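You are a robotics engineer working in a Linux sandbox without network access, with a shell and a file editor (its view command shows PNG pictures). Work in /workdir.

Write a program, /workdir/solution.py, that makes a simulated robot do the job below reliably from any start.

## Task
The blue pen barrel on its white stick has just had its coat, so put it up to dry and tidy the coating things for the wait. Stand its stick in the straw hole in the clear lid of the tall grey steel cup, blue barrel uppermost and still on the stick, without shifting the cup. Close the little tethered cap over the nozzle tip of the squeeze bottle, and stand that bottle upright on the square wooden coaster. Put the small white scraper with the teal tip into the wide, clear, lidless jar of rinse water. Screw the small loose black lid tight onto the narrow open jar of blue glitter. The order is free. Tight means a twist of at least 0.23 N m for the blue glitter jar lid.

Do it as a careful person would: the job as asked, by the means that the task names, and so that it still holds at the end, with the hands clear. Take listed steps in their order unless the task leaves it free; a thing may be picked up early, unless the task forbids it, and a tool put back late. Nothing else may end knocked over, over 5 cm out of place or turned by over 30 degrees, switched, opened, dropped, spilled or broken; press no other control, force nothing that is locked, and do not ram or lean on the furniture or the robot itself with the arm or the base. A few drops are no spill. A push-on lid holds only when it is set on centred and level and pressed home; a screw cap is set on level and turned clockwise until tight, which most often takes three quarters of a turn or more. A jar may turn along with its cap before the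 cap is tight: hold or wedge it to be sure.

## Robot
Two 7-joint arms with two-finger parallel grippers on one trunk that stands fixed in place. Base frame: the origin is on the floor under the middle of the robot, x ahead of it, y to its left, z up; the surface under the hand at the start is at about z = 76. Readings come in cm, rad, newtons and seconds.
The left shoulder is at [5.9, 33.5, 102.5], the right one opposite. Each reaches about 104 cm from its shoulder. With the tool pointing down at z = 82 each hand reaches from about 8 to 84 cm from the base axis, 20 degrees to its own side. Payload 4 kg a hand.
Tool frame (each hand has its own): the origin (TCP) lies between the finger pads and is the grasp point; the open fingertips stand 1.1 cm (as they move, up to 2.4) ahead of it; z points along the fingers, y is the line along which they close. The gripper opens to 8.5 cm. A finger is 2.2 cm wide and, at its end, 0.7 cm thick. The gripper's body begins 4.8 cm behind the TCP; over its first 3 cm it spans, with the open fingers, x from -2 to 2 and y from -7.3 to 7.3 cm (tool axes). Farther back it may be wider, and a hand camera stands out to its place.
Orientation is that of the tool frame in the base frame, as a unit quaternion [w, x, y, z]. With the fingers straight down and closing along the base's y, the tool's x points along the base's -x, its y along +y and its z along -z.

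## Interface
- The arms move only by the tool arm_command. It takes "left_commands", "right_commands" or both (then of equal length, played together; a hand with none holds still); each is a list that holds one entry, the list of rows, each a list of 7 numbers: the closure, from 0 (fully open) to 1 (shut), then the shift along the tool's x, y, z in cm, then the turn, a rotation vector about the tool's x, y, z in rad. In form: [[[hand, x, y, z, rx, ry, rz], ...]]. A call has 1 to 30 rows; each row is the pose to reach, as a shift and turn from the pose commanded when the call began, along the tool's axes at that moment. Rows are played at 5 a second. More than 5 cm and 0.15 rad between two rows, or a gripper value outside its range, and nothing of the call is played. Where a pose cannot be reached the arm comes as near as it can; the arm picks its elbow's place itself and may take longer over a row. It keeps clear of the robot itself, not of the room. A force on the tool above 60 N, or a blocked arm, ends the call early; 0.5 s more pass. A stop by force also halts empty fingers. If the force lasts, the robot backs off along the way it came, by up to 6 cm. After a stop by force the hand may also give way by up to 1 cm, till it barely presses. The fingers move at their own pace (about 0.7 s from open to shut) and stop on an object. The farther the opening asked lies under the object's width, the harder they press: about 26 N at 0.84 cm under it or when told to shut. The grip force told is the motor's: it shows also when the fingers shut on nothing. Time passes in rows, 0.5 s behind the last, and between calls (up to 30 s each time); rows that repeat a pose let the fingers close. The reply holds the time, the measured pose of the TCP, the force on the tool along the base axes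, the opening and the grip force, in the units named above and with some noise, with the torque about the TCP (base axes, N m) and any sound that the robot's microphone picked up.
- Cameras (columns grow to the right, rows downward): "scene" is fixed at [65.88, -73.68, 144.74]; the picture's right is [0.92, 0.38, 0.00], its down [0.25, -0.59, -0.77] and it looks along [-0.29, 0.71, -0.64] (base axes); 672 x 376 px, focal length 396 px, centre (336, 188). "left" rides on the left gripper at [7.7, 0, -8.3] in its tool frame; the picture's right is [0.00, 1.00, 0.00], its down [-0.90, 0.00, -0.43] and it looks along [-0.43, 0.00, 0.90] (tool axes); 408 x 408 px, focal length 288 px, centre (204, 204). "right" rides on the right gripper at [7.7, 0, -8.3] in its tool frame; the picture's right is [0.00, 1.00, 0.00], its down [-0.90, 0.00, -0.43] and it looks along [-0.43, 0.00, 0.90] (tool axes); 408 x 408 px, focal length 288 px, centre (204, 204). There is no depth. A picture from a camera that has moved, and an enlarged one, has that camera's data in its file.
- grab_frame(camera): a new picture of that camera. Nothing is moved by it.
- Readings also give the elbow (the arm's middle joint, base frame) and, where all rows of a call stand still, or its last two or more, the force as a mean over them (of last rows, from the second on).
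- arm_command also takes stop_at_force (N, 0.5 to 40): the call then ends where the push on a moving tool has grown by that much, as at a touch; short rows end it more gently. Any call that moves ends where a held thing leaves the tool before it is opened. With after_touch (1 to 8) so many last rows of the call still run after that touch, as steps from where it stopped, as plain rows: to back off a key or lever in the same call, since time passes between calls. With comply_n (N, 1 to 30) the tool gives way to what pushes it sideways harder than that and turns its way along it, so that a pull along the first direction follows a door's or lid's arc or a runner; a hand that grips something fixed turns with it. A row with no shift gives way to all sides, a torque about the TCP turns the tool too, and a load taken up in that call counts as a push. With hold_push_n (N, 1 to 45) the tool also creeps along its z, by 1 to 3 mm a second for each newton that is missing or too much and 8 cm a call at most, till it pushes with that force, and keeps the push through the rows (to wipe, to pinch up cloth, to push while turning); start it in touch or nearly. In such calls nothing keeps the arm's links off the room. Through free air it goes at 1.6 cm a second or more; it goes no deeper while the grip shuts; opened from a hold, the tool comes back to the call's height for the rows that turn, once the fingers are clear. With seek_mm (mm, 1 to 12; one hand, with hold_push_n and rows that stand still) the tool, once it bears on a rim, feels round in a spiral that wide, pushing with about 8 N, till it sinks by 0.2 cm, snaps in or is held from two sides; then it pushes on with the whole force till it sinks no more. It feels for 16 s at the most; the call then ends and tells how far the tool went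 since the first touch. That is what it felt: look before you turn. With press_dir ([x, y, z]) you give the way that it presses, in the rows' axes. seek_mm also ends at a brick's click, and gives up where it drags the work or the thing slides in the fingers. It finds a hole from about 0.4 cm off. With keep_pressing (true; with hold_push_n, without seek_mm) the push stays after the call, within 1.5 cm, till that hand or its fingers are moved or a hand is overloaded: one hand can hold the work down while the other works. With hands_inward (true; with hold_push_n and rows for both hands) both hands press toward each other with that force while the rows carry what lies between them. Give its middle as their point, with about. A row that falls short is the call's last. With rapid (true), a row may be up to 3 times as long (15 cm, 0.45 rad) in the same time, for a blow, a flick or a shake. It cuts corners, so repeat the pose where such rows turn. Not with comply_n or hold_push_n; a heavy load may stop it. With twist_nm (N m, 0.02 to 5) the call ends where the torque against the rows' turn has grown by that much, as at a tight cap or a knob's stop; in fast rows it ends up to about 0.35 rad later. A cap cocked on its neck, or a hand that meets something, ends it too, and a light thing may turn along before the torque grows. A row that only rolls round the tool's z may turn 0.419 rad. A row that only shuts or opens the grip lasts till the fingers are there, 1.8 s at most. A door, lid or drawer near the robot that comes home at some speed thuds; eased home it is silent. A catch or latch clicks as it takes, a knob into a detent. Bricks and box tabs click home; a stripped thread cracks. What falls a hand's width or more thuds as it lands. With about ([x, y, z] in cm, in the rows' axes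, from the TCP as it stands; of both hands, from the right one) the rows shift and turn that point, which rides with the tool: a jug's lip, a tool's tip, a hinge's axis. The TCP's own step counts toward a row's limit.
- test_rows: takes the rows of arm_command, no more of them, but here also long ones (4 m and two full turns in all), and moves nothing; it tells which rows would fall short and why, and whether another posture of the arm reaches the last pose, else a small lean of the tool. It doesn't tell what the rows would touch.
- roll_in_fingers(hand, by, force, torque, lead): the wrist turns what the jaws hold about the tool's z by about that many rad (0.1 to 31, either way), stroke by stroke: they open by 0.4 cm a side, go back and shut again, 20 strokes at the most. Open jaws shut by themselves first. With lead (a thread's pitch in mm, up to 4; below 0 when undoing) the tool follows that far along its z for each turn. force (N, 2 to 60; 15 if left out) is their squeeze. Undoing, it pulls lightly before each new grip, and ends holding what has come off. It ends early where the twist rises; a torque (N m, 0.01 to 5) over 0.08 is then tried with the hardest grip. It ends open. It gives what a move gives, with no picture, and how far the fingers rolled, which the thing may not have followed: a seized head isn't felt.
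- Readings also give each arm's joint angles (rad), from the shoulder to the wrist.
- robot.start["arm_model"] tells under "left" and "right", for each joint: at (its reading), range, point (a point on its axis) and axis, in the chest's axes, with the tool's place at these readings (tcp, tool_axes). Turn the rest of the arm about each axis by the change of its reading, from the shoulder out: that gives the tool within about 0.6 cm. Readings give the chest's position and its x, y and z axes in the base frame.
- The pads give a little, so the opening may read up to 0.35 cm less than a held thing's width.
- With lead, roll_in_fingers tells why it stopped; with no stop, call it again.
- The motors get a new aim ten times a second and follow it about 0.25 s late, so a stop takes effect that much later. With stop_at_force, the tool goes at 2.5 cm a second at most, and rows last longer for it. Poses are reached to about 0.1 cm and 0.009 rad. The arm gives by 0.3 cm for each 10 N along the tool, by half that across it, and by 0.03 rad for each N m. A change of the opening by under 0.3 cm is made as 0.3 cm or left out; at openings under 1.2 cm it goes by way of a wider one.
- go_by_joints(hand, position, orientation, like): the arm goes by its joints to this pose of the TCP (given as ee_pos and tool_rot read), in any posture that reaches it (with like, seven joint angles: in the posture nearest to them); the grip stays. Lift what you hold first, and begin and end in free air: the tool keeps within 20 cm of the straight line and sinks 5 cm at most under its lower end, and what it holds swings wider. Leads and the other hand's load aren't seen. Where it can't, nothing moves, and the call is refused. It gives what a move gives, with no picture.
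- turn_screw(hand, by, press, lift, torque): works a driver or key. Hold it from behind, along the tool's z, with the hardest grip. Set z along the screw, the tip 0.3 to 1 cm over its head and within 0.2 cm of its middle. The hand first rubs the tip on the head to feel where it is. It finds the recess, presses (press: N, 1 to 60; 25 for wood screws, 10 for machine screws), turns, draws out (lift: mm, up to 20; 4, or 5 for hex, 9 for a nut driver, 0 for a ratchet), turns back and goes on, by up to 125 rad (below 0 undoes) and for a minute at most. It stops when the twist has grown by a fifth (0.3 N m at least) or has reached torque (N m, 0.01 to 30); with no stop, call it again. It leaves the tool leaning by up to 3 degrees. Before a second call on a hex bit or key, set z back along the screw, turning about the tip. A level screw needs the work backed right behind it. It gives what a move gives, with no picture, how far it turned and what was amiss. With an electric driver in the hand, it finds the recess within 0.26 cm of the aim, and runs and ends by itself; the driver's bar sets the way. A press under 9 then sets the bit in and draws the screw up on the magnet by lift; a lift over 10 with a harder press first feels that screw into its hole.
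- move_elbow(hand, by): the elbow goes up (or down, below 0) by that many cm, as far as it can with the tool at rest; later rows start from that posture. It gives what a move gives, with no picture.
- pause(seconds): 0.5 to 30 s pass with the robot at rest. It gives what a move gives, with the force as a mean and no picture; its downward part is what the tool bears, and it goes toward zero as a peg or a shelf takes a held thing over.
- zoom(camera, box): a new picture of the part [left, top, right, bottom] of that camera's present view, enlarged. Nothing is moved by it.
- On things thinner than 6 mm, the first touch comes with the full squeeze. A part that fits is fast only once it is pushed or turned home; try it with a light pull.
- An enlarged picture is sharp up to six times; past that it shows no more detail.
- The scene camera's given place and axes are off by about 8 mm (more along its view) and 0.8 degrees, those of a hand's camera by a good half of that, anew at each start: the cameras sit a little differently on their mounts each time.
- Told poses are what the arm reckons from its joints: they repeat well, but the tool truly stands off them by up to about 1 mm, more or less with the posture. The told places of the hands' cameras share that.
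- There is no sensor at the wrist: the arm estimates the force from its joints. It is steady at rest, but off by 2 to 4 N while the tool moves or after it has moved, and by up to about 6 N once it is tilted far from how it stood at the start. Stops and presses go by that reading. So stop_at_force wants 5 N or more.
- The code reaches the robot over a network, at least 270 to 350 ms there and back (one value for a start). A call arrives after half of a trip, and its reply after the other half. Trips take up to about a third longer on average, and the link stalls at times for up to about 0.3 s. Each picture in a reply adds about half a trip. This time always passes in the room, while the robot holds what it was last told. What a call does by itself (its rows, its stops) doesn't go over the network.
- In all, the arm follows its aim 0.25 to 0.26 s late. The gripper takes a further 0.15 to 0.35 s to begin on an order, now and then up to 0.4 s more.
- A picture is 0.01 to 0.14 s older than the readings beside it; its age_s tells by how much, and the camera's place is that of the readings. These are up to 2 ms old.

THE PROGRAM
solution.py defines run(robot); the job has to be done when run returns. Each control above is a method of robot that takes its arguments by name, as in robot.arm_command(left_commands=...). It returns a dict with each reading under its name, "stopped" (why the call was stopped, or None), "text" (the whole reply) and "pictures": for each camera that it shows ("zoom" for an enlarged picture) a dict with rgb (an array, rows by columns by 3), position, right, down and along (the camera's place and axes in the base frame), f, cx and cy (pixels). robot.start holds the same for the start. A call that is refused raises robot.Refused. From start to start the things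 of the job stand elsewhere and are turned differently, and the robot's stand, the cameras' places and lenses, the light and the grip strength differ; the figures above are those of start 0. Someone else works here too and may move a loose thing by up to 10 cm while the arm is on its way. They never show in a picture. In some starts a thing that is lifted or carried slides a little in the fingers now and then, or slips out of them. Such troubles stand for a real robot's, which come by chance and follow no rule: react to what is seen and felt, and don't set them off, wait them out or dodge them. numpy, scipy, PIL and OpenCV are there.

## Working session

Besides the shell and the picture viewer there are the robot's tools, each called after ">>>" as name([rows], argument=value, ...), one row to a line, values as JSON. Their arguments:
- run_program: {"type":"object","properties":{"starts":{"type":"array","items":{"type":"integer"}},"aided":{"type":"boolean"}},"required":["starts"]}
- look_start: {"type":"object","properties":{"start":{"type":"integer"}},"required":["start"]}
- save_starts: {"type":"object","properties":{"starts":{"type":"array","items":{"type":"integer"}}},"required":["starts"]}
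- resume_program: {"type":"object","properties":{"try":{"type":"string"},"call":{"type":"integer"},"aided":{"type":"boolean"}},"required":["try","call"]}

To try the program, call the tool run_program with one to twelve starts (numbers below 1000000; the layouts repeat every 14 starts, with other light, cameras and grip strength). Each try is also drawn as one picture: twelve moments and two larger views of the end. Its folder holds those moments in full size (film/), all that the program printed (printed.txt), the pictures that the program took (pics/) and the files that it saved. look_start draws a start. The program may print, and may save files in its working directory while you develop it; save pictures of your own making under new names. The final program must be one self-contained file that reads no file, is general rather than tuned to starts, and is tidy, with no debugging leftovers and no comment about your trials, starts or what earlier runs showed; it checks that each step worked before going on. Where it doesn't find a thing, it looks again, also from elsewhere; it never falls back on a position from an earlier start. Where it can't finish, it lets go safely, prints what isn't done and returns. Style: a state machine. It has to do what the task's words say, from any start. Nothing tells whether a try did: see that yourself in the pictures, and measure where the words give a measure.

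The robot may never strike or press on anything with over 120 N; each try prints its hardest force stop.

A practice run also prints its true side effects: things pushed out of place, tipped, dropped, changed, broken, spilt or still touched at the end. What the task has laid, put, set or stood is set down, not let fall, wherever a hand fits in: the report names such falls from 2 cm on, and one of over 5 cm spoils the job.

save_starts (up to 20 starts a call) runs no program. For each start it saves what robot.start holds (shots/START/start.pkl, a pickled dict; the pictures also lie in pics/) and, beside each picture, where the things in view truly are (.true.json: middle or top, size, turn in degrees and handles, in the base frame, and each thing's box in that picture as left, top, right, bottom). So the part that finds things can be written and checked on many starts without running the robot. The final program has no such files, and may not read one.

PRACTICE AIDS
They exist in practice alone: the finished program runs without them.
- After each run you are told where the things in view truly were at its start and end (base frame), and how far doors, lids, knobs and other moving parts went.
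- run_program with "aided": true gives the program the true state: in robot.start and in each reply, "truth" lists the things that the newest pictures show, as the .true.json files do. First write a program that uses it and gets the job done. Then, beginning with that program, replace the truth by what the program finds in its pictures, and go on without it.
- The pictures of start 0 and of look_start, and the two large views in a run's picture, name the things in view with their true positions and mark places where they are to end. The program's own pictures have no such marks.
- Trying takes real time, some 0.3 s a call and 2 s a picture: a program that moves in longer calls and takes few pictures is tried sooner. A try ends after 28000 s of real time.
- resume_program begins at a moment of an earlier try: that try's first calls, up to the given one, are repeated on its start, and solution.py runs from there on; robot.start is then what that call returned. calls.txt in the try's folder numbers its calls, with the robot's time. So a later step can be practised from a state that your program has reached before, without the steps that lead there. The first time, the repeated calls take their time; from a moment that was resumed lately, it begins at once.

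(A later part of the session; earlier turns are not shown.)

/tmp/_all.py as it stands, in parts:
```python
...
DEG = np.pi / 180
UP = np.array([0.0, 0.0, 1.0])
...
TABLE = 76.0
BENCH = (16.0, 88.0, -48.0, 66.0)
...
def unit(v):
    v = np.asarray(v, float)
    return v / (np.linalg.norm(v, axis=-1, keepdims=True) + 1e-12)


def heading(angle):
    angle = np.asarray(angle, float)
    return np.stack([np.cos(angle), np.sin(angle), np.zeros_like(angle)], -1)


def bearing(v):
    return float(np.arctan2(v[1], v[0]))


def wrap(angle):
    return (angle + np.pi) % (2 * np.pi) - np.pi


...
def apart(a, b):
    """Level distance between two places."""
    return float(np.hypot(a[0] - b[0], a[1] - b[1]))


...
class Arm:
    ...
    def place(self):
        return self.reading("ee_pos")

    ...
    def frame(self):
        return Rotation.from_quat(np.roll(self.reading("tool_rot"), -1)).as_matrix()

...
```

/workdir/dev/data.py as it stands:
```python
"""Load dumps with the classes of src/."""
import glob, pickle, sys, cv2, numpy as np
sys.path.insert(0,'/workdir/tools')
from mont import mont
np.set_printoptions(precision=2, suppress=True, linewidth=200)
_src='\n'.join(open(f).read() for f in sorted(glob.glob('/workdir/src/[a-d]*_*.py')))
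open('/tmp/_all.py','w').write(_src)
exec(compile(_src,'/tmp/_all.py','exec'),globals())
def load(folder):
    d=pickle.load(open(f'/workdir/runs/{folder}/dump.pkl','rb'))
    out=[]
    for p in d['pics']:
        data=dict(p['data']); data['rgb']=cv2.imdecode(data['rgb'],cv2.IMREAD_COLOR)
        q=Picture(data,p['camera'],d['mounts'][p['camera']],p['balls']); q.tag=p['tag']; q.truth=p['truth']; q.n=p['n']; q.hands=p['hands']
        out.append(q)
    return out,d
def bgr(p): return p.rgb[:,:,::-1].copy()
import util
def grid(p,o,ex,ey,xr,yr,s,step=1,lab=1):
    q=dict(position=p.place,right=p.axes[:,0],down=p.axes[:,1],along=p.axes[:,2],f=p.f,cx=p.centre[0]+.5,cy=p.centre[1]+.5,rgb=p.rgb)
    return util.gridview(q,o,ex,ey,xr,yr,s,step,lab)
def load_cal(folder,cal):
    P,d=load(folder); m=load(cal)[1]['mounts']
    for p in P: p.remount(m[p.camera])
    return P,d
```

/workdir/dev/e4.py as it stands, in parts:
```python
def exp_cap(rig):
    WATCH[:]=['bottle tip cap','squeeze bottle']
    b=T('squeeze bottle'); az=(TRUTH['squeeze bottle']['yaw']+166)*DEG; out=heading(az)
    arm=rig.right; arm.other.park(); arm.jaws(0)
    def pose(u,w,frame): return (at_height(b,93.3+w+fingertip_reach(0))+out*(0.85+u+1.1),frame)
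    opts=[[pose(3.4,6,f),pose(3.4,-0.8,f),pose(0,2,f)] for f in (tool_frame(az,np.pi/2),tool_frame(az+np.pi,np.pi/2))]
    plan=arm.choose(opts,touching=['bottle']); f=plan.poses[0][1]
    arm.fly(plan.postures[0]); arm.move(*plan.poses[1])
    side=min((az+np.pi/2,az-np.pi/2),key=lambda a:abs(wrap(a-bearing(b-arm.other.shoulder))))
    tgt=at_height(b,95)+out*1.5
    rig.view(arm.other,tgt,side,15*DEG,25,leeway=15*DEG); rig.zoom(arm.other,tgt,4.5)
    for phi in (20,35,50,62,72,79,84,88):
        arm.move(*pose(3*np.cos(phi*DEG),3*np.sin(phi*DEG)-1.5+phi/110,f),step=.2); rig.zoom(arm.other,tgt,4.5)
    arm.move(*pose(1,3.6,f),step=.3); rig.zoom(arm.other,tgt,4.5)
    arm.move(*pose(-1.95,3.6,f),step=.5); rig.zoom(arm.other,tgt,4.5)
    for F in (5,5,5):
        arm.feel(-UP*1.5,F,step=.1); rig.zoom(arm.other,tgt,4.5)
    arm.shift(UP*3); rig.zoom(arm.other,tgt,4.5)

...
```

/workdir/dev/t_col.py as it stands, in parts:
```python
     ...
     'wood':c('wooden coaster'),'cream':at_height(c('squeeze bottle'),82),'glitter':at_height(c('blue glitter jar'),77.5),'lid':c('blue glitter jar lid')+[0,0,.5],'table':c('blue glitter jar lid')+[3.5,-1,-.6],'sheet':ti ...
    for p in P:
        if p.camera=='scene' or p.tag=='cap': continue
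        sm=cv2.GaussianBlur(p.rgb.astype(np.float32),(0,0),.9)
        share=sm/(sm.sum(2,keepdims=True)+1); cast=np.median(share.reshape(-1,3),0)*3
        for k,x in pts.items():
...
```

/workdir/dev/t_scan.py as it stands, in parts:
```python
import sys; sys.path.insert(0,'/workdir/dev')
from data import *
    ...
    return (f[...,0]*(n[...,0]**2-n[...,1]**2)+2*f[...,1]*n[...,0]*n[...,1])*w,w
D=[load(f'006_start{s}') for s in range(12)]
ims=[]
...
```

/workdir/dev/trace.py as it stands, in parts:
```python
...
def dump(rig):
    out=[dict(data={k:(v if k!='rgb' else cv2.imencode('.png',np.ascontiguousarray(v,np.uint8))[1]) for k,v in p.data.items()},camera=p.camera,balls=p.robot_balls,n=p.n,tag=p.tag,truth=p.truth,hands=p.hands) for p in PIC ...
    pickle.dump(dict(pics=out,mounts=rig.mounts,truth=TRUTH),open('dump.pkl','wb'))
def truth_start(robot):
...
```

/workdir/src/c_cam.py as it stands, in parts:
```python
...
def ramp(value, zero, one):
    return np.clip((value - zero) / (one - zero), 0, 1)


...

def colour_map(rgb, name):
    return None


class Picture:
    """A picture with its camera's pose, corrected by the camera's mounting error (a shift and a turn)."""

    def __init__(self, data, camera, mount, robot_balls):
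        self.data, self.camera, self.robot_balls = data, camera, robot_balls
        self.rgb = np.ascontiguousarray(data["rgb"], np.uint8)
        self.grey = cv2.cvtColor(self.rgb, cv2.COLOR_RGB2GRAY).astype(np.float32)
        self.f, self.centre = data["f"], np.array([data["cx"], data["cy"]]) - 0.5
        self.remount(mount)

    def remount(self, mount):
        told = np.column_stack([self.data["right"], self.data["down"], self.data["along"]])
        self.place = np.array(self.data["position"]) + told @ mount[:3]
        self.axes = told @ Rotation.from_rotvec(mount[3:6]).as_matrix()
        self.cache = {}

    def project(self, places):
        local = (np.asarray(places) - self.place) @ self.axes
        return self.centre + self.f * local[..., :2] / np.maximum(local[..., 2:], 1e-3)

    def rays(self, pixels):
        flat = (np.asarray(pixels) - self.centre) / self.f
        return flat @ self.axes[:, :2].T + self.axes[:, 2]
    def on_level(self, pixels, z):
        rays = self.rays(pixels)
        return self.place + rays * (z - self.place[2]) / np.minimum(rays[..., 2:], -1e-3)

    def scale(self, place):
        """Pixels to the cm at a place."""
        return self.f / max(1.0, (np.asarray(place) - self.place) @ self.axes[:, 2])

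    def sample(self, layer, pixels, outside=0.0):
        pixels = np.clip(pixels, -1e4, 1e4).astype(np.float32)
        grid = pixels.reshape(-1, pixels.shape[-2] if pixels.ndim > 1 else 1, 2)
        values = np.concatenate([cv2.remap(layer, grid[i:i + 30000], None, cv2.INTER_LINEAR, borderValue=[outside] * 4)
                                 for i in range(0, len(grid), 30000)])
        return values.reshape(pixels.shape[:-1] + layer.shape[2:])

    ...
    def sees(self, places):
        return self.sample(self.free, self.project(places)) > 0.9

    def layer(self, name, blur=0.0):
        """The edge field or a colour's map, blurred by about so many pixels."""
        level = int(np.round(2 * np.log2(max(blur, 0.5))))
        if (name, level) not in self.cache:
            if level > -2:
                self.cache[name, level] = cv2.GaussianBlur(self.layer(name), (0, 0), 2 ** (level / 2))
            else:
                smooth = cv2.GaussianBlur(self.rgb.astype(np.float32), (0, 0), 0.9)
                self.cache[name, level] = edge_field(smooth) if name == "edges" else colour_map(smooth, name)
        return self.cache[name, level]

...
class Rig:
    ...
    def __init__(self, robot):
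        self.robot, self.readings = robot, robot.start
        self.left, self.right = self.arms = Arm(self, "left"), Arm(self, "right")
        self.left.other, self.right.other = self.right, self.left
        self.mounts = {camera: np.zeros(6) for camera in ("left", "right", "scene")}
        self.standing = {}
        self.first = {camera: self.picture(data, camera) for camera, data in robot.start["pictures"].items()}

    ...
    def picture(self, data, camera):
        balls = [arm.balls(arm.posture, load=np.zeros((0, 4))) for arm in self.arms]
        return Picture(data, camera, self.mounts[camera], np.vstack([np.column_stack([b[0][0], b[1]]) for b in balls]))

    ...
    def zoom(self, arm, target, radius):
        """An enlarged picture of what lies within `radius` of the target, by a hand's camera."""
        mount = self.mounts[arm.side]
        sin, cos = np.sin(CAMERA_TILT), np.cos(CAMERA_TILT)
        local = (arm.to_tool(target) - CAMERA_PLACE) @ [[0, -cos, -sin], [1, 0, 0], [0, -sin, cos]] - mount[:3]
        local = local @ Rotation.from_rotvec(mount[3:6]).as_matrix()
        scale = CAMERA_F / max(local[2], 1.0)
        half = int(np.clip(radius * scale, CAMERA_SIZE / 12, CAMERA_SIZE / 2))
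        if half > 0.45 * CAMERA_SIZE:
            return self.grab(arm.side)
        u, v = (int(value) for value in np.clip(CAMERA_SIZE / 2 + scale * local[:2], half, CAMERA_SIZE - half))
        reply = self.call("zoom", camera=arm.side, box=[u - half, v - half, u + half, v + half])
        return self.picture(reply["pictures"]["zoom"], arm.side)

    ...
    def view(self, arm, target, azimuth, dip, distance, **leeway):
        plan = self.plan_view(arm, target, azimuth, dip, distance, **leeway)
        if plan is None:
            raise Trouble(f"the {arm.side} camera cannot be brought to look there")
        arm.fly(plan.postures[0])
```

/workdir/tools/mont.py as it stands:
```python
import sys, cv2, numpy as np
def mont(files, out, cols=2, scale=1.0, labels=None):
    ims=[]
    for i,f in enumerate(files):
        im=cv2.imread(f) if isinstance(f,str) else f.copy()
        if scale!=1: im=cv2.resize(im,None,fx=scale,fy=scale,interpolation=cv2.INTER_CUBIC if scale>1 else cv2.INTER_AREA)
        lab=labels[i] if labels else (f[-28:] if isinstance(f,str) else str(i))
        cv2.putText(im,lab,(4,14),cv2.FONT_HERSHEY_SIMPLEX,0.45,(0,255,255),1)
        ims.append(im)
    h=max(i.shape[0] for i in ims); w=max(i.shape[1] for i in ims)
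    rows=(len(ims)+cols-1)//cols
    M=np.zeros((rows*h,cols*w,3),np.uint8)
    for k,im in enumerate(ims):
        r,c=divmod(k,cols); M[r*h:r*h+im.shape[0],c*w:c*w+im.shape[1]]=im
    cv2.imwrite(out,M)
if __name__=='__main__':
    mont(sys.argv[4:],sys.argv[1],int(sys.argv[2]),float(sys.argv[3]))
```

```bash
cd /workdir && python3 - <<'EOF'
s=open('src/c_cam.py').read()
s=s.replace('''def colour_map(rgb, name):
    return None

''','''def colour_map(rgb, name):
    """From 0 to 1, how well each pixel of a white-balanced picture has the named colour."""
    r, g, b = np.moveaxis(rgb / (rgb.sum(2, keepdims=True) + 30), 2, 0)
    if name == "teal":
        return ramp(g - r, 0.06, 0.15) * ramp(b - g, 0.07, 0.04) * ramp(b - g, -0.06, -0.03)
    if name == "blue":
        return ramp(g - r, 0.025, 0.06) * ramp(b - g, 0.0, 0.025)
    if name == "wood":
        return ramp(r - g, 0.005, 0.02) * ramp(g - b, 0.03, 0.055)
    if name == "cream":
        return ramp(g - b, 0.006, 0.02) * ramp(r - g, 0.03, 0.018)
    light = rgb.mean(2)
    return ramp(light / np.percentile(light, 10), 1.7, 2.6)


class Lens:
    """What is learned about one camera: its mounting error (a shift and a turn) and its colour cast."""

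    def __init__(self, name, rgb):
        self.name, self.mount = name, np.zeros(6)
        pixels = np.reshape(rgb, (-1, 3)) + 1.0
        pixels = pixels[pixels.max(1) < 252]
        bright = pixels[pixels.sum(1) >= np.percentile(pixels.sum(1), 88)]
        self.cast = np.median(bright / bright.mean(1, keepdims=True), 0).astype(np.float32)

''')
s=s.replace('''    """A picture with its camera's pose, corrected by the camera's mounting error (a shift and a turn)."""

    def __init__(self, data, camera, mount, robot_balls):
        self.data, self.camera, self.robot_balls = data, camera, robot_balls
''','''    """A picture with its camera's corrected pose."""

    def __init__(self, data, lens, robot_balls):
        self.data, self.lens, self.robot_balls = data, lens, robot_balls
''').replace("        self.remount(mount)\n\n    def remount","        self.remount(lens.mount)\n\n    def remount")
s=s.replace("cv2.GaussianBlur(self.rgb.astype(np.float32), (0, 0), 0.9)","cv2.GaussianBlur(self.rgb / self.lens.cast, (0, 0), 0.9)")
s=s.replace('''        self.mounts = {camera: np.zeros(6) for camera in ("left", "right", "scene")}
''','''        self.lenses = {camera: Lens(camera, data["rgb"]) for camera, data in robot.start["pictures"].items()}
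''').replace("Picture(data, camera, self.mounts[camera],","Picture(data, self.lenses[camera],").replace("self.mounts[arm.side]","self.lenses[arm.side].mount")
open('src/c_cam.py','w').write(s)
s=open('dev/trace.py').read()
s=s.replace("camera=p.camera","camera=p.lens.name").replace("mounts=rig.mounts","mounts={k:l.mount for k,l in rig.lenses.items()}")
open('dev/trace.py','w').write(s)
s=open('dev/data.py').read()
s=s.replace("    out=[]\n","    out=[]; L={}\n").replace("q=Picture(data,p['camera'],d['mounts'][p['camera']],p['balls']);","""c=p['camera']
        if c not in L: L[c]=Lens(c,data['rgb']); L[c].mount=d['mounts'][c]
        q=Picture(data,L[c],p['balls']); q.camera=c;""")
open('dev/data.py','w').write(s)
EOF
cat > src/d_see.py <<'EOF'
# ---------------------------------------------------------------- finding things

def ring(radius, z, count=24):
    """Edge bits (place, tangent, sideways offset in the picture) of a level circle."""
    angles = np.arange(count) * 2 * np.pi / count
    return np.column_stack([radius * heading(angles) + z * UP, heading(angles + np.pi / 2), np.zeros(count)])


def line(corners, spacing):
    """Edge bits along a chain of corners."""
    bits = []
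    for a, b in zip(np.array(corners[:-1], float), np.array(corners[1:], float)):
        count = max(1, round(np.linalg.norm(b - a) / spacing))
        bits += [(*(a + (b - a) * (i + 0.5) / count), *unit(b - a), 0) for i in range(count)]
    return np.array(bits)


def flanks(a, b, radii, spacing):
    """Edge bits of both sides of a round rod, as they show from any view."""
    bits = line([a, b], spacing)
    bits[:, 6] = np.linspace(*np.broadcast_to(radii, 2), len(bits))
    return np.vstack([bits, bits * (1, 1, 1, 1, 1, 1, -1)])


def dots(xs, ys, zs):
    return np.stack(np.meshgrid(xs, ys, zs), -1).reshape(-1, 3).astype(float)


def level(corners, z):
    return [(x, y, z) for x, y in corners]


@dataclass
class Sighting:
    """Where a thing was seen, and how well."""
    place: np.ndarray
    frame: np.ndarray
    score: float

    @property
    def azimuth(self):
        return bearing(self.frame[:, 0])

    def point(self, *local):
        return self.place + self.frame @ local


class Shape:
    """A thing's look in its own frame: edge bits, and patches (colour, weight, places) that have or lack a colour."""

    def __init__(self, edges, patches=(), sure=0.4):
        self.edges, self.patches, self.sure = np.vstack(edges), patches, sure

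    def match(self, pictures, places, frames, blur):
        """The score of each pose, with edges and colours blurred by so many cm."""
        groups = [self.edges[:, :3]] + [patch[2] for patch in self.patches]
        spots = [(places[:, None] + group @ frames.transpose(0, 2, 1)).astype(np.float32) for group in groups]
        ahead = spots[0] + (0.1 * self.edges[:, 3:6] @ frames.transpose(0, 2, 1)).astype(np.float32)
        middles = spots[0].mean(1)
        sums, seen = np.zeros((2, len(groups), len(places)))
        for picture in pictures:
            shown = picture.sees(spots[0][:, ::len(self.edges) // 6]).any(1)
            if not shown.any():
                continue
            softness = blur * np.median(picture.scale(middles[shown]))
            for k, group in enumerate(spots):
                pixels = picture.project(group[shown])
                if k:
                    values = picture.sample(picture.layer(self.patches[k - 1][0], softness), pixels)
                else:
                    tx, ty = np.moveaxis(unit(picture.project(ahead[shown]) - pixels), -1, 0)
                    pixels += np.stack([ty, -tx], -1) * (self.edges[:, 6] * picture.scale(group[shown]))[..., None]
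                    field = picture.sample(picture.layer("edges", softness), pixels)
                    values = field[..., 0] * (ty * ty - tx * tx) - 2 * field[..., 1] * tx * ty
                weights = picture.sample(picture.free, pixels)
                sums[k, shown] += (values * weights).mean(1)
                seen[k, shown] += weights.mean(1)
        return np.array([1.0] + [patch[1] for patch in self.patches]) @ (sums / (seen + 0.15 * np.sqrt(len(pictures))))

    def fit(self, pictures, posing, guesses, steps, blur):
        """The best sighting that ever finer steps lead to from the guesses; `posing` turns guesses into poses."""
        rng = np.random.default_rng(0)
        steps, keep = np.array(steps, float), 64
        while True:
            scores = np.concatenate([self.match(pictures, *posing(guesses[i:i + 3000]), blur)
                                     for i in range(0, len(guesses), 3000)])
            guesses = guesses[np.argsort(-scores)[:keep]]
            if blur < 0.012:
                places, frames = posing(guesses[:1])
                return Sighting(places[0], frames[0], float(scores.max()))
            jitter = rng.uniform(-0.8, 0.8, (len(guesses), 5 * len(steps), len(steps))) * steps
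            guesses = np.vstack([guesses, *(guesses[:, None] + jitter)])
            steps, blur, keep = 0.62 * steps, 0.62 * blur, max(4, keep // 2)


def lying_at(z):
    """The posing of guesses (x, y, azimuth) at a height."""
    return lambda guesses: (guesses * (1, 1, 0) + z * UP, Rotation.from_rotvec(guesses * UP).as_matrix())


@dataclass
class Thing:
    """A thing on the bench. `shapes` are its ways to lie; a `mark` (colour, place) shows where a turned one may be."""
    name: str
    shapes: list
    lift: float = 0.0
    mark: tuple = None
    body: tuple = None

    def find(self, pictures, near=None, within=0.0, floor=TABLE):
        """Its sighting within a distance of a place, or anywhere on the bench; None if it is not clearly seen."""
        z, step = floor + self.lift, 0.6
        if near is None:
            spots = dots(np.arange(*BENCH[:2], step), np.arange(*BENCH[2:], step), z)
        else:
            step = min(step, within / 6)
            span = np.arange(-within, within + step, step)
            spots = dots(near[0] + span, near[1] + span, z)
        guesses, swing = spots * (1, 1, 0), 0.0
        if self.mark:
            guesses, swing = self.turned_guesses(pictures, spots), 5 * DEG
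        sightings = [(shape.fit(pictures, lying_at(z), guesses, (step, step, swing), 0.7 * step), shape) for shape in self.shapes]
        best, shape = max(sightings, key=lambda pair: pair[0].score)
        return best if best.score > shape.sure else None

    def turned_guesses(self, pictures, spots):
        colour, size, offset = self.mark
        sums, seen = np.zeros((2, len(spots)))
        for picture in pictures:
            shown = picture.sees(spots)
            if shown.any():
                blur = size * np.median(picture.scale(spots[shown]))
                standing_out = picture.layer(colour, blur) - picture.layer(colour, 2.5 * blur)
                sums += shown * picture.sample(standing_out, picture.project(spots))
                seen += shown
        likely = spots[np.argsort(-sums / (seen + 0.5))[:120]]
        azimuths = np.arange(0, 360, 6) * DEG
        return np.vstack([(likely - offset * heading(azimuth)) * (1, 1, 0) + azimuth * UP for azimuth in azimuths])


def scraper_shape(side):
    handle = np.array([(-5.4, -0.7), (-5.2, -1.05), (1.05, -1.2), (4.05, -0.85), (4.45, -0.35), (4.1, 0.65), (3.05, 1.25),
                       (-4.65, 1.05), (-5.1, 0.65), (-5.4, -0.7)]) * (1, side)
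    tip = np.array([(3.35, 1.15), (3.35, 2.0), (5.45, 2.2), (4.6, -0.5)]) * (1, side)
    return Shape([line(level(handle, 0.1), 0.7), line(level(tip, 0.1), 0.5)],
                 [("teal", 0.4, dots((3.9, 4.3, 4.7), (1.3 * side, 1.7 * side), 0.1)),
                  ("pale", 0.2, dots(np.arange(-4.5, 4), 0, 0.4)), ("teal", -0.4, dots(np.arange(-4.5, 3), 0, 0.4))], sure=0.7)


def square(half, z):
    return level([(half, half), (-half, half), (-half, -half), (half, -half), (half, half)], z)


CUP = Thing("cup", [Shape([ring(4.8, 18.0), ring(4.15, 18.0), ring(0.87, 17.1, 12)], sure=0.35)], body=(5.3, 18.0))
WATER_JAR = Thing("water jar", [Shape([ring(3.6, 9.0, 32), ring(3.65, 0.1, 16)], sure=0.4)], body=(3.7, 9.0))
GLITTER_JAR = Thing("glitter jar", [Shape([ring(2.0, 7.5), ring(2.05, 0.2, 12)],
                                          [("blue", 0.3, dots((-0.7, 0.7), (-0.7, 0.7), (1.0, 2.0)))], sure=0.5)], body=(2.3, 7.7))
BOTTLE = Thing("bottle", [Shape([ring(2.1, 16.5, 10), ring(3.03, 13.9, 12), ring(2.9, 11.1, 14), ring(3.05, 0.4, 8),
                                 flanks(UP, 13 * UP, 3.05, 1.5)],
                                [("cream", 0.4, dots((-1.2, 1.2), (-1.2, 1.2), (2.5, 5.5, 8.5)))], sure=0.4)], body=(3.8, 20.5))
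LID = Thing("black lid", [Shape([ring(2.32, 1.18, 36)], [("pale", -0.4, ring(1.4, 1.2, 8)[:, :3])], sure=0.3)])
COASTER = Thing("coaster", [Shape([line(square(5.0, 0.85), 1.0)],
                                  [("wood", 0.5, line(square(4.0, 0.9), 2.0)[:, :3]), ("wood", -0.5, line(square(6.5, 0.1), 3.0)[:, :3])],
                                  sure=0.65)], mark=("wood", 2.5, 0.0))
SCRAPER = Thing("scraper", [scraper_shape(1), scraper_shape(-1)], lift=0.5, mark=("teal", 0.7, 4.4))
PEN = Thing("pen", [Shape([flanks((-19, 0, 0), (-3.5, 0, 0), 0.35, 1.0), flanks((-3.5, 0, 0), (10.5, 0, 0), 0.53, 1.0)],
                          [("blue", 0.6, dots([*np.arange(-3.3, 3.4, 0.4), *np.arange(7.5, 10.4, 0.4)], 0, 0)),
                           ("blue", -0.4, dots([*np.arange(-6.1, -3.6, 0.4), *np.arange(10.7, 13, 0.4)], 0, 0))], sure=0.7)],
            lift=0.68, mark=("blue", 0.4, 0.0))


EOF
python3 - <<'EOF'
s=open('/workdir/src/c_cam.py').read()
s=s.replace('''    def scale(self, place):
        """Pixels to the cm at a place."""
        return self.f / max(1.0, (np.asarray(place) - self.place) @ self.axes[:, 2])
''','''    def scale(self, places):
        """Pixels to the cm at these places."""
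        return self.f / np.maximum(1.0, (np.asarray(places) - self.place) @ self.axes[:, 2])
''')
s=s.replace('''        grid = pixels.reshape(-1, pixels.shape[-2] if pixels.ndim > 1 else 1, 2)
''','''        grid = pixels.reshape(-1, pixels.shape[-2] if pixels.ndim > 2 else 1, 2)
''')
open('/workdir/src/c_cam.py','w').write(s)
EOF
cat >> dev/data.py <<'EOF'
def true_pose(name,t):
    c=lambda n:np.array(t[n]['centre'],float)
    if name=='scraper':
        a=t['silicone scraper']['yaw']*DEG; return c('silicone scraper')-.5*heading(a+np.pi/2),a+3*DEG
    if name=='pen':
        a=(t['pen stick']['yaw']-90)*DEG; return c('pen stick')+9.5*heading(a),a
    if name=='cup': return c('clear cup lid')-[0,.4,0],None
    if name=='coaster': return c('wooden coaster'),t['wooden coaster']['yaw']*DEG
    return c({'water jar':'rinse water jar','glitter jar':'blue glitter jar','bottle':'squeeze bottle','black lid':'blue glitter jar lid'}[name]),None
EOF
cat > dev/t_find.py <<'EOF'
import sys,time; sys.path.insert(0,'/workdir/dev')
from data import *
import data
things=[t for t in (CUP,WATER_JAR,GLITTER_JAR,BOTTLE,LID,COASTER,SCRAPER,PEN) if len(sys.argv)<2 or t.name in sys.argv[1:]]
R={t.name:[] for t in things}
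_fit=Shape.fit; EX=[None]
def fit(self,pics,posing,g,steps,blur):
    if EX[0] is not None:
        g=g[np.linalg.norm(g[:,:2]-EX[0][:2],axis=1)>EX[1]]
        if not len(g): return Sighting(np.zeros(3),np.eye(3),0)
    return _fit(self,pics,posing,g,steps,blur)
Shape.fit=fit
for t in things:
    for sh in t.shapes: sh.sure=-9
for s in range(12):
    P,d=load(f'006_start{s}'); S=[p for p in P if p.camera!='scene' and p.tag!='cap']
    for t in things:
        c,a=true_pose(t.name,d['truth']); t0=time.time(); EX[:]=[None]; f=t.find(S); dt=time.time()-t0
        EX[:]=[c,12 if t.mark else 4]; g=t.find(S)
        da=0 if a is None else (wrap((f.azimuth-a)*4)/4 if t.name=='coaster' else wrap(f.azimuth-a))/DEG
        R[t.name].append((apart(f.place,c),da,f.score,g.score,dt))
for k,v in R.items():
    v=np.array(v); print(k,'t=%.1f'%v[:,4].mean()); print('  err',v[:,0]); 
    if v[:,1].any(): print('  deg',v[:,1])
    print('  sc ',v[:,2]); print('  2nd',v[:,3])
EOF
python3 dev/t_find.py cup 'water jar' 'glitter jar' bottle > /tmp/o1 2>&1 & python3 dev/t_find.py 'black lid' coaster scraper pen > /tmp/o2 2>&1; wait; cat /tmp/o1 /tmp/o2
```

```text
cup t=0.9
  err [0.09 0.11 0.05 0.04 0.04 0.17 0.04 0.09 0.16 0.13 0.08 0.11]
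  sc  [0.65 0.64 0.65 0.62 0.66 0.67 0.65 0.64 0.67 0.6  0.68 0.66]
  2nd [0.21 0.24 0.2  0.22 0.25 0.23 0.23 0.19 0.2  0.21 0.26 0.2 ]
water jar t=0.8
  err [0.03 0.13 0.15 0.22 0.14 0.07 0.08 0.02 0.15 0.25 0.02 0.21]
  sc  [0.71 0.73 0.54 0.56 0.68 0.6  0.69 0.67 0.6  0.59 0.74 0.56]
  2nd [0.22 0.2  0.19 0.21 0.2  0.18 0.21 0.22 0.19 0.25 0.22 0.21]
glitter jar t=0.7
  err [0.04 0.09 0.05 0.08 0.03 0.22 0.03 0.09 0.14 0.06 0.04 0.13]
  sc  [0.87 0.77 0.87 0.74 0.76 0.78 0.84 0.81 0.83 0.76 0.86 0.79]
  2nd [0.33 0.32 0.33 0.37 0.32 0.35 0.35 0.33 0.33 0.32 0.41 0.32]
bottle t=1.1
  err [0.03 0.1  0.1  0.13 0.21 0.17 0.05 0.22 0.07 0.15 0.07 0.16]
  sc  [0.72 0.65 0.52 0.65 0.74 0.75 0.7  0.73 0.74 0.68 0.71 0.61]
  2nd [0.39 0.36 0.4  0.4  0.42 0.43 0.44 0.42 0.44 0.48 0.41 0.36]
black lid t=1.0
  err [0.07 0.17 0.05 0.15 0.16 0.08 0.05 0.1  0.05 0.11 0.09 0.17]
  sc  [0.65 0.59 0.69 0.59 0.67 0.64 0.62 0.63 0.73 0.61 0.66 0.61]
  2nd [0.35 0.24 0.29 0.33 0.35 0.33 0.36 0.38 0.31 0.36 0.29 0.34]
coaster t=0.8
  err [0.12 0.18 0.13 0.19 0.13 0.13 0.06 0.17 0.04 0.08 0.13 0.1 ]
  deg [-0.03  0.12  0.37  0.13 -0.09  0.5  -0.08  0.19  0.14 -0.2   0.4  -0.51]
  sc  [1.05 1.17 1.12 1.16 1.17 1.2  1.11 1.1  1.13 1.2  1.21 1.17]
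  2nd [0.36 0.   0.4  0.03 0.31 0.33 0.   0.29 0.5  0.14 0.35 0.  ]
scraper t=1.0
  err [0.16 0.08 0.2  0.17 0.22 0.1  0.13 0.19 0.09 0.17 0.16 0.27]
  deg [-0.23  0.31  0.38 -0.3   1.32  0.23  0.21  0.32  0.01  0.29  0.66  0.99]
  sc  [1.29 1.3  1.33 1.28 1.25 1.2  1.3  1.29 1.26 1.27 1.39 1.32]
  2nd [0.43 0.49 0.52 0.59 0.58 0.5  0.6  0.55 0.54 0.52 0.61 0.61]
pen t=0.6
  err [65.21 64.44  0.16  0.11  0.15  0.26  0.07  0.13 65.34  0.07  0.13  0.28]
  deg [150.2  143.84   0.42  -0.05  -0.42   0.28   0.31   0.03 149.4   -0.27   0.51   0.78]
  sc  [0.94 0.86 0.91 1.03 1.04 0.9  1.08 1.01 0.84 0.88 1.08 1.  ]
  2nd [0.94 0.86 0.56 0.8  0.81 0.82 0.85 0.82 0.84 0.82 0.91 0.51]
```

```bash
cd /workdir && python3 - <<'EOF'
s=open('dev/t_col.py').read()
s=s.replace("cast=np.median(share.reshape(-1,3),0)*3","cast=p.lens.cast")
s=s.replace("    for p in P:\n","    S_=[p for p in P if p.camera!='scene' and p.tag!='cap']; PEN.shapes[0].sure=0; f=PEN.find(S_,tip+[20,75,0],10); pts['brush']=f.place\n    for p in P:\n")
open('dev/t_col.py','w').write(s)
EOF
python3 dev/t_col.py; python3 - <<'EOF'
import sys; sys.path.insert(0,'/workdir/dev')
from data import *
ims=[]
for s,i in ((2,4),(2,8),(9,4),(9,5)):
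    P,d=load(f'006_start{s}'); p=P[i]
    ims+=[bgr(p),(np.dstack([p.layer('blue'),p.layer('cream'),p.layer('wood')])*255).astype(np.uint8)]
mont(ims,'/workdir/view/a.png',4,.8)
EOF
```

```text
teal      80 g-r [0.13  0.175 0.195 0.219 0.241] b-g [-0.002  0.011  0.016  0.025  0.033] L [0.25 0.3  0.35 0.4  0.51]
handle    85 g-r [-0.015 -0.01  -0.008 -0.005 -0.001] b-g [-0.019 -0.012 -0.008 -0.003  0.002] L [0.5  0.62 0.68 0.76 0.86]
barrel17  72 g-r [0.048 0.065 0.078 0.086 0.097] b-g [0.017 0.03  0.037 0.045 0.051] L [0.39 0.46 0.53 0.62 0.75]
barrel21  64 g-r [-0.004  0.045  0.056  0.067  0.076] b-g [-0.016  0.022  0.034  0.042  0.049] L [0.42 0.5  0.58 0.66 0.78]
barrel24  64 g-r [-0.006  0.022  0.029  0.034  0.041] b-g [-0.021  0.01   0.02   0.026  0.032] L [0.45 0.54 0.62 0.68 0.84]
barrel28  63 g-r [-0.007  0.057  0.07   0.08   0.09 ] b-g [-0.011  0.03   0.042  0.048  0.054] L [0.36 0.41 0.48 0.55 0.72]
stick     52 g-r [-0.01  -0.006 -0.003 -0.002  0.001] b-g [-0.014 -0.002  0.001  0.004  0.009] L [0.4  0.59 0.74 0.87 0.95]
cream     58 g-r [-0.021 -0.015 -0.007 -0.002  0.003] b-g [-0.047 -0.038 -0.025 -0.019 -0.009] L [0.44 0.51 0.57 0.66 0.74]
glitter   82 g-r [0.007 0.025 0.036 0.049 0.083] b-g [0.01  0.032 0.045 0.07  0.091] L [0.2  0.26 0.29 0.39 0.5 ]
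lid       85 g-r [0.    0.005 0.007 0.01  0.014] b-g [0.026 0.033 0.036 0.041 0.048] L [0.18 0.19 0.21 0.22 0.25]
table     89 g-r [0.005 0.009 0.012 0.015 0.019] b-g [0.041 0.046 0.05  0.054 0.06 ] L [0.16 0.17 0.18 0.2  0.22]
sheet     60 g-r [-0.002 -0.     0.     0.002  0.004] b-g [-0.004 -0.     0.     0.001  0.004] L [0.7  0.79 0.85 0.9  0.99]
wood      75 g-r [-0.066 -0.05  -0.039 -0.031 -0.018] b-g [-0.1   -0.089 -0.079 -0.069 -0.058] L [0.41 0.55 0.64 0.71 0.78]
brush     18 g-r [0.061 0.064 0.072 0.079 0.088] b-g [0.179 0.185 0.195 0.204 0.22 ] L [0.3  0.35 0.38 0.43 0.49]
```

View /workdir/view/a.png

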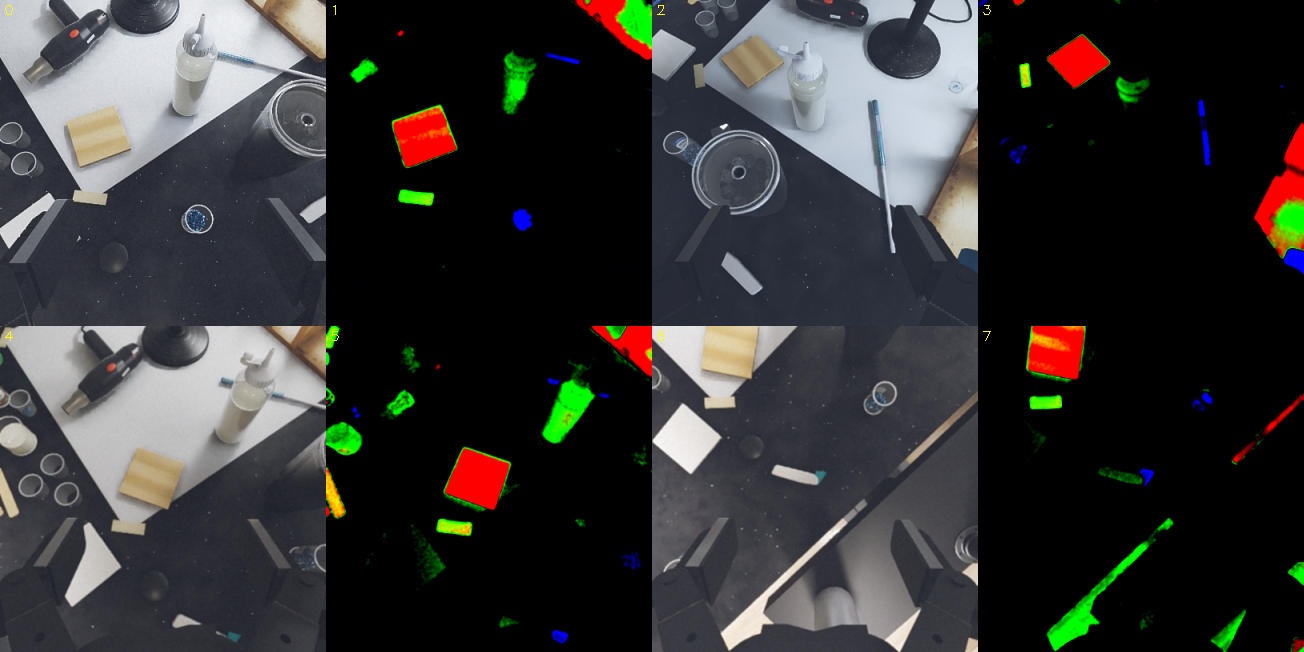

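```bash
cd /workdir && python3 - <<'EOF'
s=open('src/c_cam.py').read()
s=s.replace("return ramp(g - r, 0.025, 0.06) * ramp(b - g, 0.0, 0.025)","return ramp(g - r, 0.027, 0.06) * ramp(b - g, 0.0, 0.025) * ramp(b - 2 * g + r, 0.06, 0.03)")
open('src/c_cam.py','w').write(s)
s=open('src/d_see.py').read()
a=s.index('BOTTLE = Thing'); b=s.index('LID = Thing')
s=s[:a]+'''BOTTLE = Thing("bottle", [Shape([ring(2.1, 16.5, 10), ring(3.03, 13.9, 12), ring(2.9, 11.1, 14), ring(3.05, 0.4, 8),
                                 flanks(UP, 13 * UP, 3.05, 1.2), flanks(15.3 * UP, 16.3 * UP, 2.15, 0.5),
                                 flanks(17.7 * UP, 19.9 * UP, (0.45, 0.3), 0.6)],
                                [("cream", 0.25, dots((-1.2, 1.2), (-1.2, 1.2), (2.5, 5.5, 8.5))),
                                 ("cream", -0.25, ring(8.0, 8.0, 12)[:, :3])], sure=0.4)], body=(3.8, 20.5))
'''+s[b:]
s+='''# The bottle's top from near, and the tip cap with its strap as they stand when shut, seen from their hinge.
NOZZLE = Thing("nozzle", [Shape([ring(0.19, 19.95, 12), ring(2.15, 16.5, 20), ring(3.0, 13.7, 20),
                                 flanks(17.7 * UP, 19.8 * UP, (0.46, 0.3), 0.25), flanks(15.4 * UP, 16.3 * UP, 2.17, 0.3)], sure=0.2)])
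HINGE = np.array([0.85, 0.0, 17.3])
TIP_CAP = Shape([flanks((-0.85, 0, 1.75), (-0.85, 0, 2.85), 0.46, 0.14), ring(0.46, 1.72, 10) - (0.85, 0, 0, 0, 0, 0, 0),
                 ring(0.38, 2.97, 10) - (0.85, 0, 0, 0, 0, 0, 0),
                 line([(0.3, 0.07, 0.4), (0.48, 0.07, 1.8), (0.25, 0.07, 2.8), (-0.4, 0.07, 3.2)], 0.35),
                 line([(0.3, -0.07, 0.4), (0.48, -0.07, 1.8), (0.25, -0.07, 2.8), (-0.4, -0.07, 3.2)], 0.35),
                 flanks((-0.22, 0, 0.4), (-0.1, 0, 1.7), 0.07, 0.3)], sure=0.25)


def find_tip_cap(pictures, bottle):
    """The azimuth toward which the bottle's tip cap opens and the angle by which it stands open, or None."""
    def posing(guesses):
        turned = Rotation.from_rotvec(guesses[:, :1] * UP)
        return bottle.place + turned.apply(HINGE), (turned * Rotation.from_rotvec(guesses[:, 1:] * (0, 1, 0))).as_matrix()

    guesses = dots(np.arange(0, 360, 4), np.arange(0, 101, 4), 0)[:, :2] * DEG
    cap = TIP_CAP.fit(pictures, posing, guesses, (4 * DEG, 4 * DEG), 0.07)
    return bearing(cap.frame[:, 1]) - np.pi / 2, np.arctan2(-cap.frame[2, 0], cap.frame[2, 2]), cap.score


'''
open('src/d_see.py','w').write(s)
EOF
cat > dev/t_cap.py <<'EOF'
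import sys,time; sys.path.insert(0,'/workdir/dev')
from data import *
NOZZLE.shapes[0].sure=0
for s in range(12):
    P,d=load(f'006_start{s}'); S=[p for p in P if p.tag=='cap']; t=d['truth']['squeeze bottle']; c=np.array(t['centre']); row=f'{s:2d}'
    for sub in (S,S[:2],S[1:],S[:1],S[1:2]):
        f=NOZZLE.find(sub,c+[.4,-.3,0],1.0); az,an,sc=find_tip_cap(sub,f)
        row+=' | %.2f %.2f az%5.1f an%5.1f %.2f'%(apart(f.place,c),f.score,wrap(az-(t['yaw']+166)*DEG)/DEG,an/DEG,sc)
    print(row)
P,d=load_cal('007_start0','006_start0')
for p in P[3:]:
    t=p.truth['squeeze bottle']; c=np.array(t['centre']); f=NOZZLE.find([p],c+[.4,-.3,0],1.0); az,an,sc=find_tip_cap([p],f)
    print(p.truth['bottle tip cap']['now'],' | %.2f %.2f az%5.1f an%5.1f %.2f'%(apart(f.place,c),f.score,wrap(az-(t['yaw']+166)*DEG)/DEG,an/DEG,sc))
EOF
python3 dev/t_find.py bottle pen > /tmp/o1 2>&1 & python3 dev/t_cap.py; wait; cat /tmp/o1
```

```text
 0 | 0.07 0.43 az -0.0 an 69.5 0.31 | 0.07 0.42 az  0.1 an 68.6 0.36 | 0.06 0.44 az  0.1 an 69.4 0.28 | 0.09 0.40 az -1.2 an 82.8 0.42 | 0.05 0.43 az -0.1 an 66.6 0.35
 1 | 0.12 0.38 az  0.7 an 75.4 0.32 | 0.21 0.41 az  2.5 an 75.3 0.40 | 0.12 0.38 az  2.5 an 76.6 0.35 | 0.07 0.43 az -0.6 an 77.7 0.41 | 0.22 0.45 az  6.0 an 76.2 0.41
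 2 | 0.06 0.37 az -1.4 an 73.6 0.35 | 0.12 0.42 az -1.5 an 72.4 0.33 | 0.06 0.38 az -1.4 an 73.2 0.34 | 0.16 0.44 az -1.2 an 73.9 0.41 | 0.10 0.44 az -2.2 an 73.8 0.29
 3 | 0.10 0.41 az  0.5 an 70.9 0.37 | 0.09 0.40 az  0.2 an 71.7 0.35 | 0.11 0.41 az  0.6 an 70.7 0.39 | 0.06 0.39 az -6.0 an 14.8 0.35 | 0.11 0.41 az  0.0 an 71.8 0.38
 4 | 0.16 0.42 az -1.2 an 72.3 0.38 | 0.17 0.41 az -0.9 an 72.3 0.39 | 0.17 0.41 az -1.4 an 72.1 0.33 | 0.16 0.42 az -1.5 an 76.8 0.47 | 0.16 0.38 az 70.5 an 51.1 0.37
 5 | 0.22 0.41 az -1.3 an 75.0 0.30 | 0.22 0.39 az -1.9 an 84.0 0.31 | 0.23 0.42 az  0.5 an 72.1 0.32 | 0.21 0.37 az -1.9 an 84.6 0.41 | 0.23 0.44 az  1.0 an 66.6 0.36
 6 | 0.06 0.42 az  0.2 an 71.8 0.38 | 0.08 0.43 az  0.3 an 72.0 0.38 | 0.06 0.40 az  0.2 an 71.8 0.36 | 0.08 0.44 az  1.8 an 81.6 0.43 | 0.10 0.39 az -0.0 an 70.4 0.36
 7 | 0.07 0.42 az -0.6 an 71.4 0.40 | 0.09 0.40 az -0.5 an 69.7 0.38 | 0.07 0.41 az -0.4 an 71.1 0.43 | 0.07 0.42 az -1.1 an 82.5 0.44 | 0.10 0.40 az -0.6 an 69.0 0.42
 8 | 0.12 0.43 az  0.7 an 72.7 0.39 | 0.15 0.44 az  1.0 an 73.9 0.37 | 0.12 0.42 az  0.8 an 72.5 0.37 | 0.13 0.41 az  0.7 an 72.8 0.40 | 0.16 0.45 az -1.2 an 72.6 0.39
 9 | 0.20 0.42 az -0.0 an 81.1 0.34 | 0.19 0.42 az  0.2 an 81.2 0.36 | 0.21 0.44 az  0.2 an 80.6 0.27 | 0.18 0.40 az  0.3 an 80.2 0.45 | 0.22 0.44 az  0.0 an 64.2 0.32
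10 | 0.05 0.38 az -0.4 an 72.0 0.43 | 0.08 0.37 az  0.3 an 70.4 0.42 | 0.07 0.38 az -0.3 an 71.7 0.41 | 0.03 0.39 az -0.2 an 74.0 0.43 | 0.11 0.38 az  0.4 an 68.9 0.45
11 | 0.16 0.30 az -0.1 an 71.9 0.29 | 0.20 0.25 az  0.6 an 73.4 0.26 | 0.15 0.29 az -0.4 an 71.1 0.29 | 0.21 0.42 az-30.0 an 16.0 0.27 | 0.06 0.41 az  1.6 an 72.5 0.36
72.0  | 0.10 0.39 az100.6 an 52.6 0.37
72.0  | 0.12 0.40 az100.1 an 52.6 0.33
56.4  | 0.11 0.41 az -8.9 an 63.2 0.34
37.0  | 0.11 0.41 az100.5 an 52.8 0.35
25.7  | 0.12 0.40 az-76.8 an104.5 0.43
13.0  | 0.13 0.32 az-76.9 an104.9 0.41
0.1  | 0.13 0.23 az-79.8 an 99.6 0.41
-0.0  | 0.11 0.23 az-80.0 an100.8 0.40
-0.0  | 0.14 0.24 az-80.5 an 99.0 0.40
-0.0  | 0.11 0.23 az-79.9 an 99.9 0.40
-0.0  | 0.22 0.21 az101.4 an -3.2 0.49
-0.0  | 0.12 0.28 az-79.0 an 95.8 0.41
0.0  | 0.12 0.25 az-78.4 an 93.3 0.40
0.0  | 0.13 0.27 az-77.9 an 96.1 0.40
-0.0  | 0.38 0.20 az101.4 an  7.5 0.44
bottle t=1.5
  err [0.02 0.09 0.11 0.15 0.2  0.17 0.04 0.23 0.09 0.15 0.1  0.12]
  sc  [0.61 0.56 0.49 0.54 0.6  0.62 0.59 0.6  0.61 0.57 0.58 0.54]
  2nd [0.25 0.3  0.31 0.24 0.29 0.39 0.24 0.26 0.38 0.37 0.24 0.27]
pen t=0.7
  err [0.1  0.13 0.15 0.1  0.15 0.25 0.08 0.13 0.16 0.07 0.15 0.29]
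  deg [ 0.17 -0.23  0.39  0.   -0.36  0.26  0.25  0.04  0.1  -0.29  0.47  0.72]
  sc  [0.86 0.84 0.91 1.02 1.04 0.89 1.08 1.01 0.83 0.88 1.08 1.  ]
  2nd [0.52 0.42 0.59 0.46 0.43 0.44 0.43 0.54 0.48 0.45 0.49 0.45]
```

```bash
cd /workdir && cat > dev/t_cal2.py <<'EOF'
import sys,time; sys.path.insert(0,'/workdir/dev')
from data import *
def calibrate(pictures,hprior):
    lenses=list({p.lens.name:p.lens for p in pictures}.values())
    specks=[p.specks() for p in pictures]
    def on_bench(guess):
        for k,l in enumerate(lenses): l.mount=guess[6*k:6*k+6]
        for p in pictures: p.remount(p.lens.mount)
        return [p.on_level(d,TABLE+guess[-1])[:,:2] for p,d in zip(pictures,specks)]
    def misfit(guess):
        spots=on_bench(guess); prior=guess/((1,1,1,.02,.02,.02)*len(lenses)+(hprior,))
        return np.concatenate([(spots[i][a]-spots[j][b]).ravel()/0.04 for i,j,a,b in pairs]+[prior])
    mount,pairs=np.zeros(6*len(lenses)+1),[]
    for search,agree in ((3.5,.35),(.6,.25),(.25,.25)):
        spots,pairs=on_bench(mount),[]
        for i in range(len(pictures)):
            for j in range(i):
                offsets=spots[i][:,None]-spots[j][None]
                a,b=np.nonzero(np.linalg.norm(offsets,axis=2)<search)
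                votes=np.linalg.norm(offsets[a,b][:,None]-offsets[a,b][None],axis=2)<agree
                if len(a) and votes.sum(1).max()>=6+len(a)/50:
                    w=votes[votes.sum(1).argmax()]; pairs.append((i,j,a[w],b[w]))
        r=least_squares(misfit,mount,loss='soft_l1'); mount=r.x
    on_bench(mount); return mount,sum(len(p[2]) for p in pairs),np.median(np.abs(r.fun))*.04
NOZZLE.shapes[0].sure=0
E=[]
for s in range(12):
    P,d=load(f'006_start{s}'); S=[p for p in P if p.camera!='scene' and p.tag!='cap']; C=[p for p in P if p.tag=='cap']; c=np.array(d['truth']['squeeze bottle']['centre']); row=f'{s:2d}'; e=[]
    for pics,hp in (([p for p in S if p.camera==C[0].camera],.3),([p for p in S if p.camera==C[0].camera],.001),(S,.3),(S,.001)):
        m,n,res=calibrate(pics,hp)
        for p in C: p.remount(p.lens.mount)
        e1=apart(NOZZLE.find(C,c,.6).place,c); e2=np.mean([apart(NOZZLE.find([p],c,.6).place,c) for p in C])
        row+=' | h%5.2f n%4d r%.3f e %.2f %.2f'%(m[-1],n,res,e1,e2); e+=[e1,e2]
    print(row); E.append(e)
print(np.mean(E,0).round(3).tolist())
EOF
python3 dev/t_cal2.py
```

```text
 0 | h 0.06 n 160 r0.031 e 0.08 0.08 | h 0.00 n 159 r0.034 e 0.07 0.07 | h-0.01 n 610 r0.043 e 0.06 0.05 | h-0.00 n 607 r0.044 e 0.06 0.06
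 1 | h 0.09 n 176 r0.032 e 0.12 0.14 | h 0.00 n 175 r0.033 e 0.12 0.16 | h 0.02 n 470 r0.042 e 0.15 0.20 | h 0.00 n 465 r0.043 e 0.15 0.20
 2 | h 0.31 n 313 r0.038 e 0.06 0.10 | h 0.11 n 311 r0.047 e 0.23 0.23 | h-0.03 n 866 r0.047 e 0.06 0.28 | h-0.00 n 867 r0.047 e 0.26 0.26
 3 | h 0.05 n 137 r0.032 e 0.10 0.09 | h 0.00 n 137 r0.032 e 0.12 0.11 | h 0.04 n 552 r0.036 e 0.10 0.09 | h 0.00 n 553 r0.035 e 0.11 0.10
 4 | h-0.15 n 369 r0.033 e 0.16 0.17 | h-0.01 n 373 r0.037 e 0.17 0.19 | h 0.08 n 930 r0.043 e 0.17 0.19 | h 0.05 n 922 r0.043 e 0.17 0.19
 5 | h 0.30 n 259 r0.031 e 0.22 0.21 | h 0.02 n 255 r0.041 e 0.21 0.31 | h 0.08 n 730 r0.047 e 0.19 0.26 | h 0.00 n 710 r0.045 e 0.32 0.36
 6 | h-0.12 n 306 r0.034 e 0.06 0.06 | h-0.00 n 306 r0.037 e 0.07 0.07 | h-0.05 n 808 r0.044 e 0.02 0.04 | h-0.02 n 795 r0.044 e 0.03 0.04
 7 | h 0.07 n 270 r0.032 e 0.06 0.08 | h 0.00 n 268 r0.035 e 0.07 0.09 | h-0.03 n 796 r0.045 e 0.08 0.09 | h-0.00 n 791 r0.044 e 0.08 0.09
 8 | h 0.14 n 312 r0.034 e 0.12 0.14 | h 0.00 n 311 r0.036 e 0.11 0.14 | h 0.15 n1042 r0.039 e 0.11 0.13 | h 0.13 n1042 r0.040 e 0.11 0.13
 9 | h 0.08 n 180 r0.045 e 0.21 0.21 | h 0.00 n 174 r0.042 e 0.19 0.21 | h 0.12 n 503 r0.044 e 0.13 0.15 | h 0.08 n 506 r0.046 e 0.13 0.15
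10 | h 0.09 n 221 r0.038 e 0.05 0.07 | h 0.00 n 219 r0.040 e 0.08 0.12 | h-0.04 n 963 r0.039 e 0.09 0.14 | h-0.02 n 960 r0.040 e 0.09 0.14
11 | h 0.16 n 222 r0.048 e 0.16 0.14 | h 0.00 n 222 r0.051 e 0.19 0.19 | h-0.06 n 779 r0.053 e 0.18 0.19 | h-0.02 n 782 r0.053 e 0.16 0.17
[0.118, 0.124, 0.135, 0.158, 0.111, 0.151, 0.138, 0.157]
```

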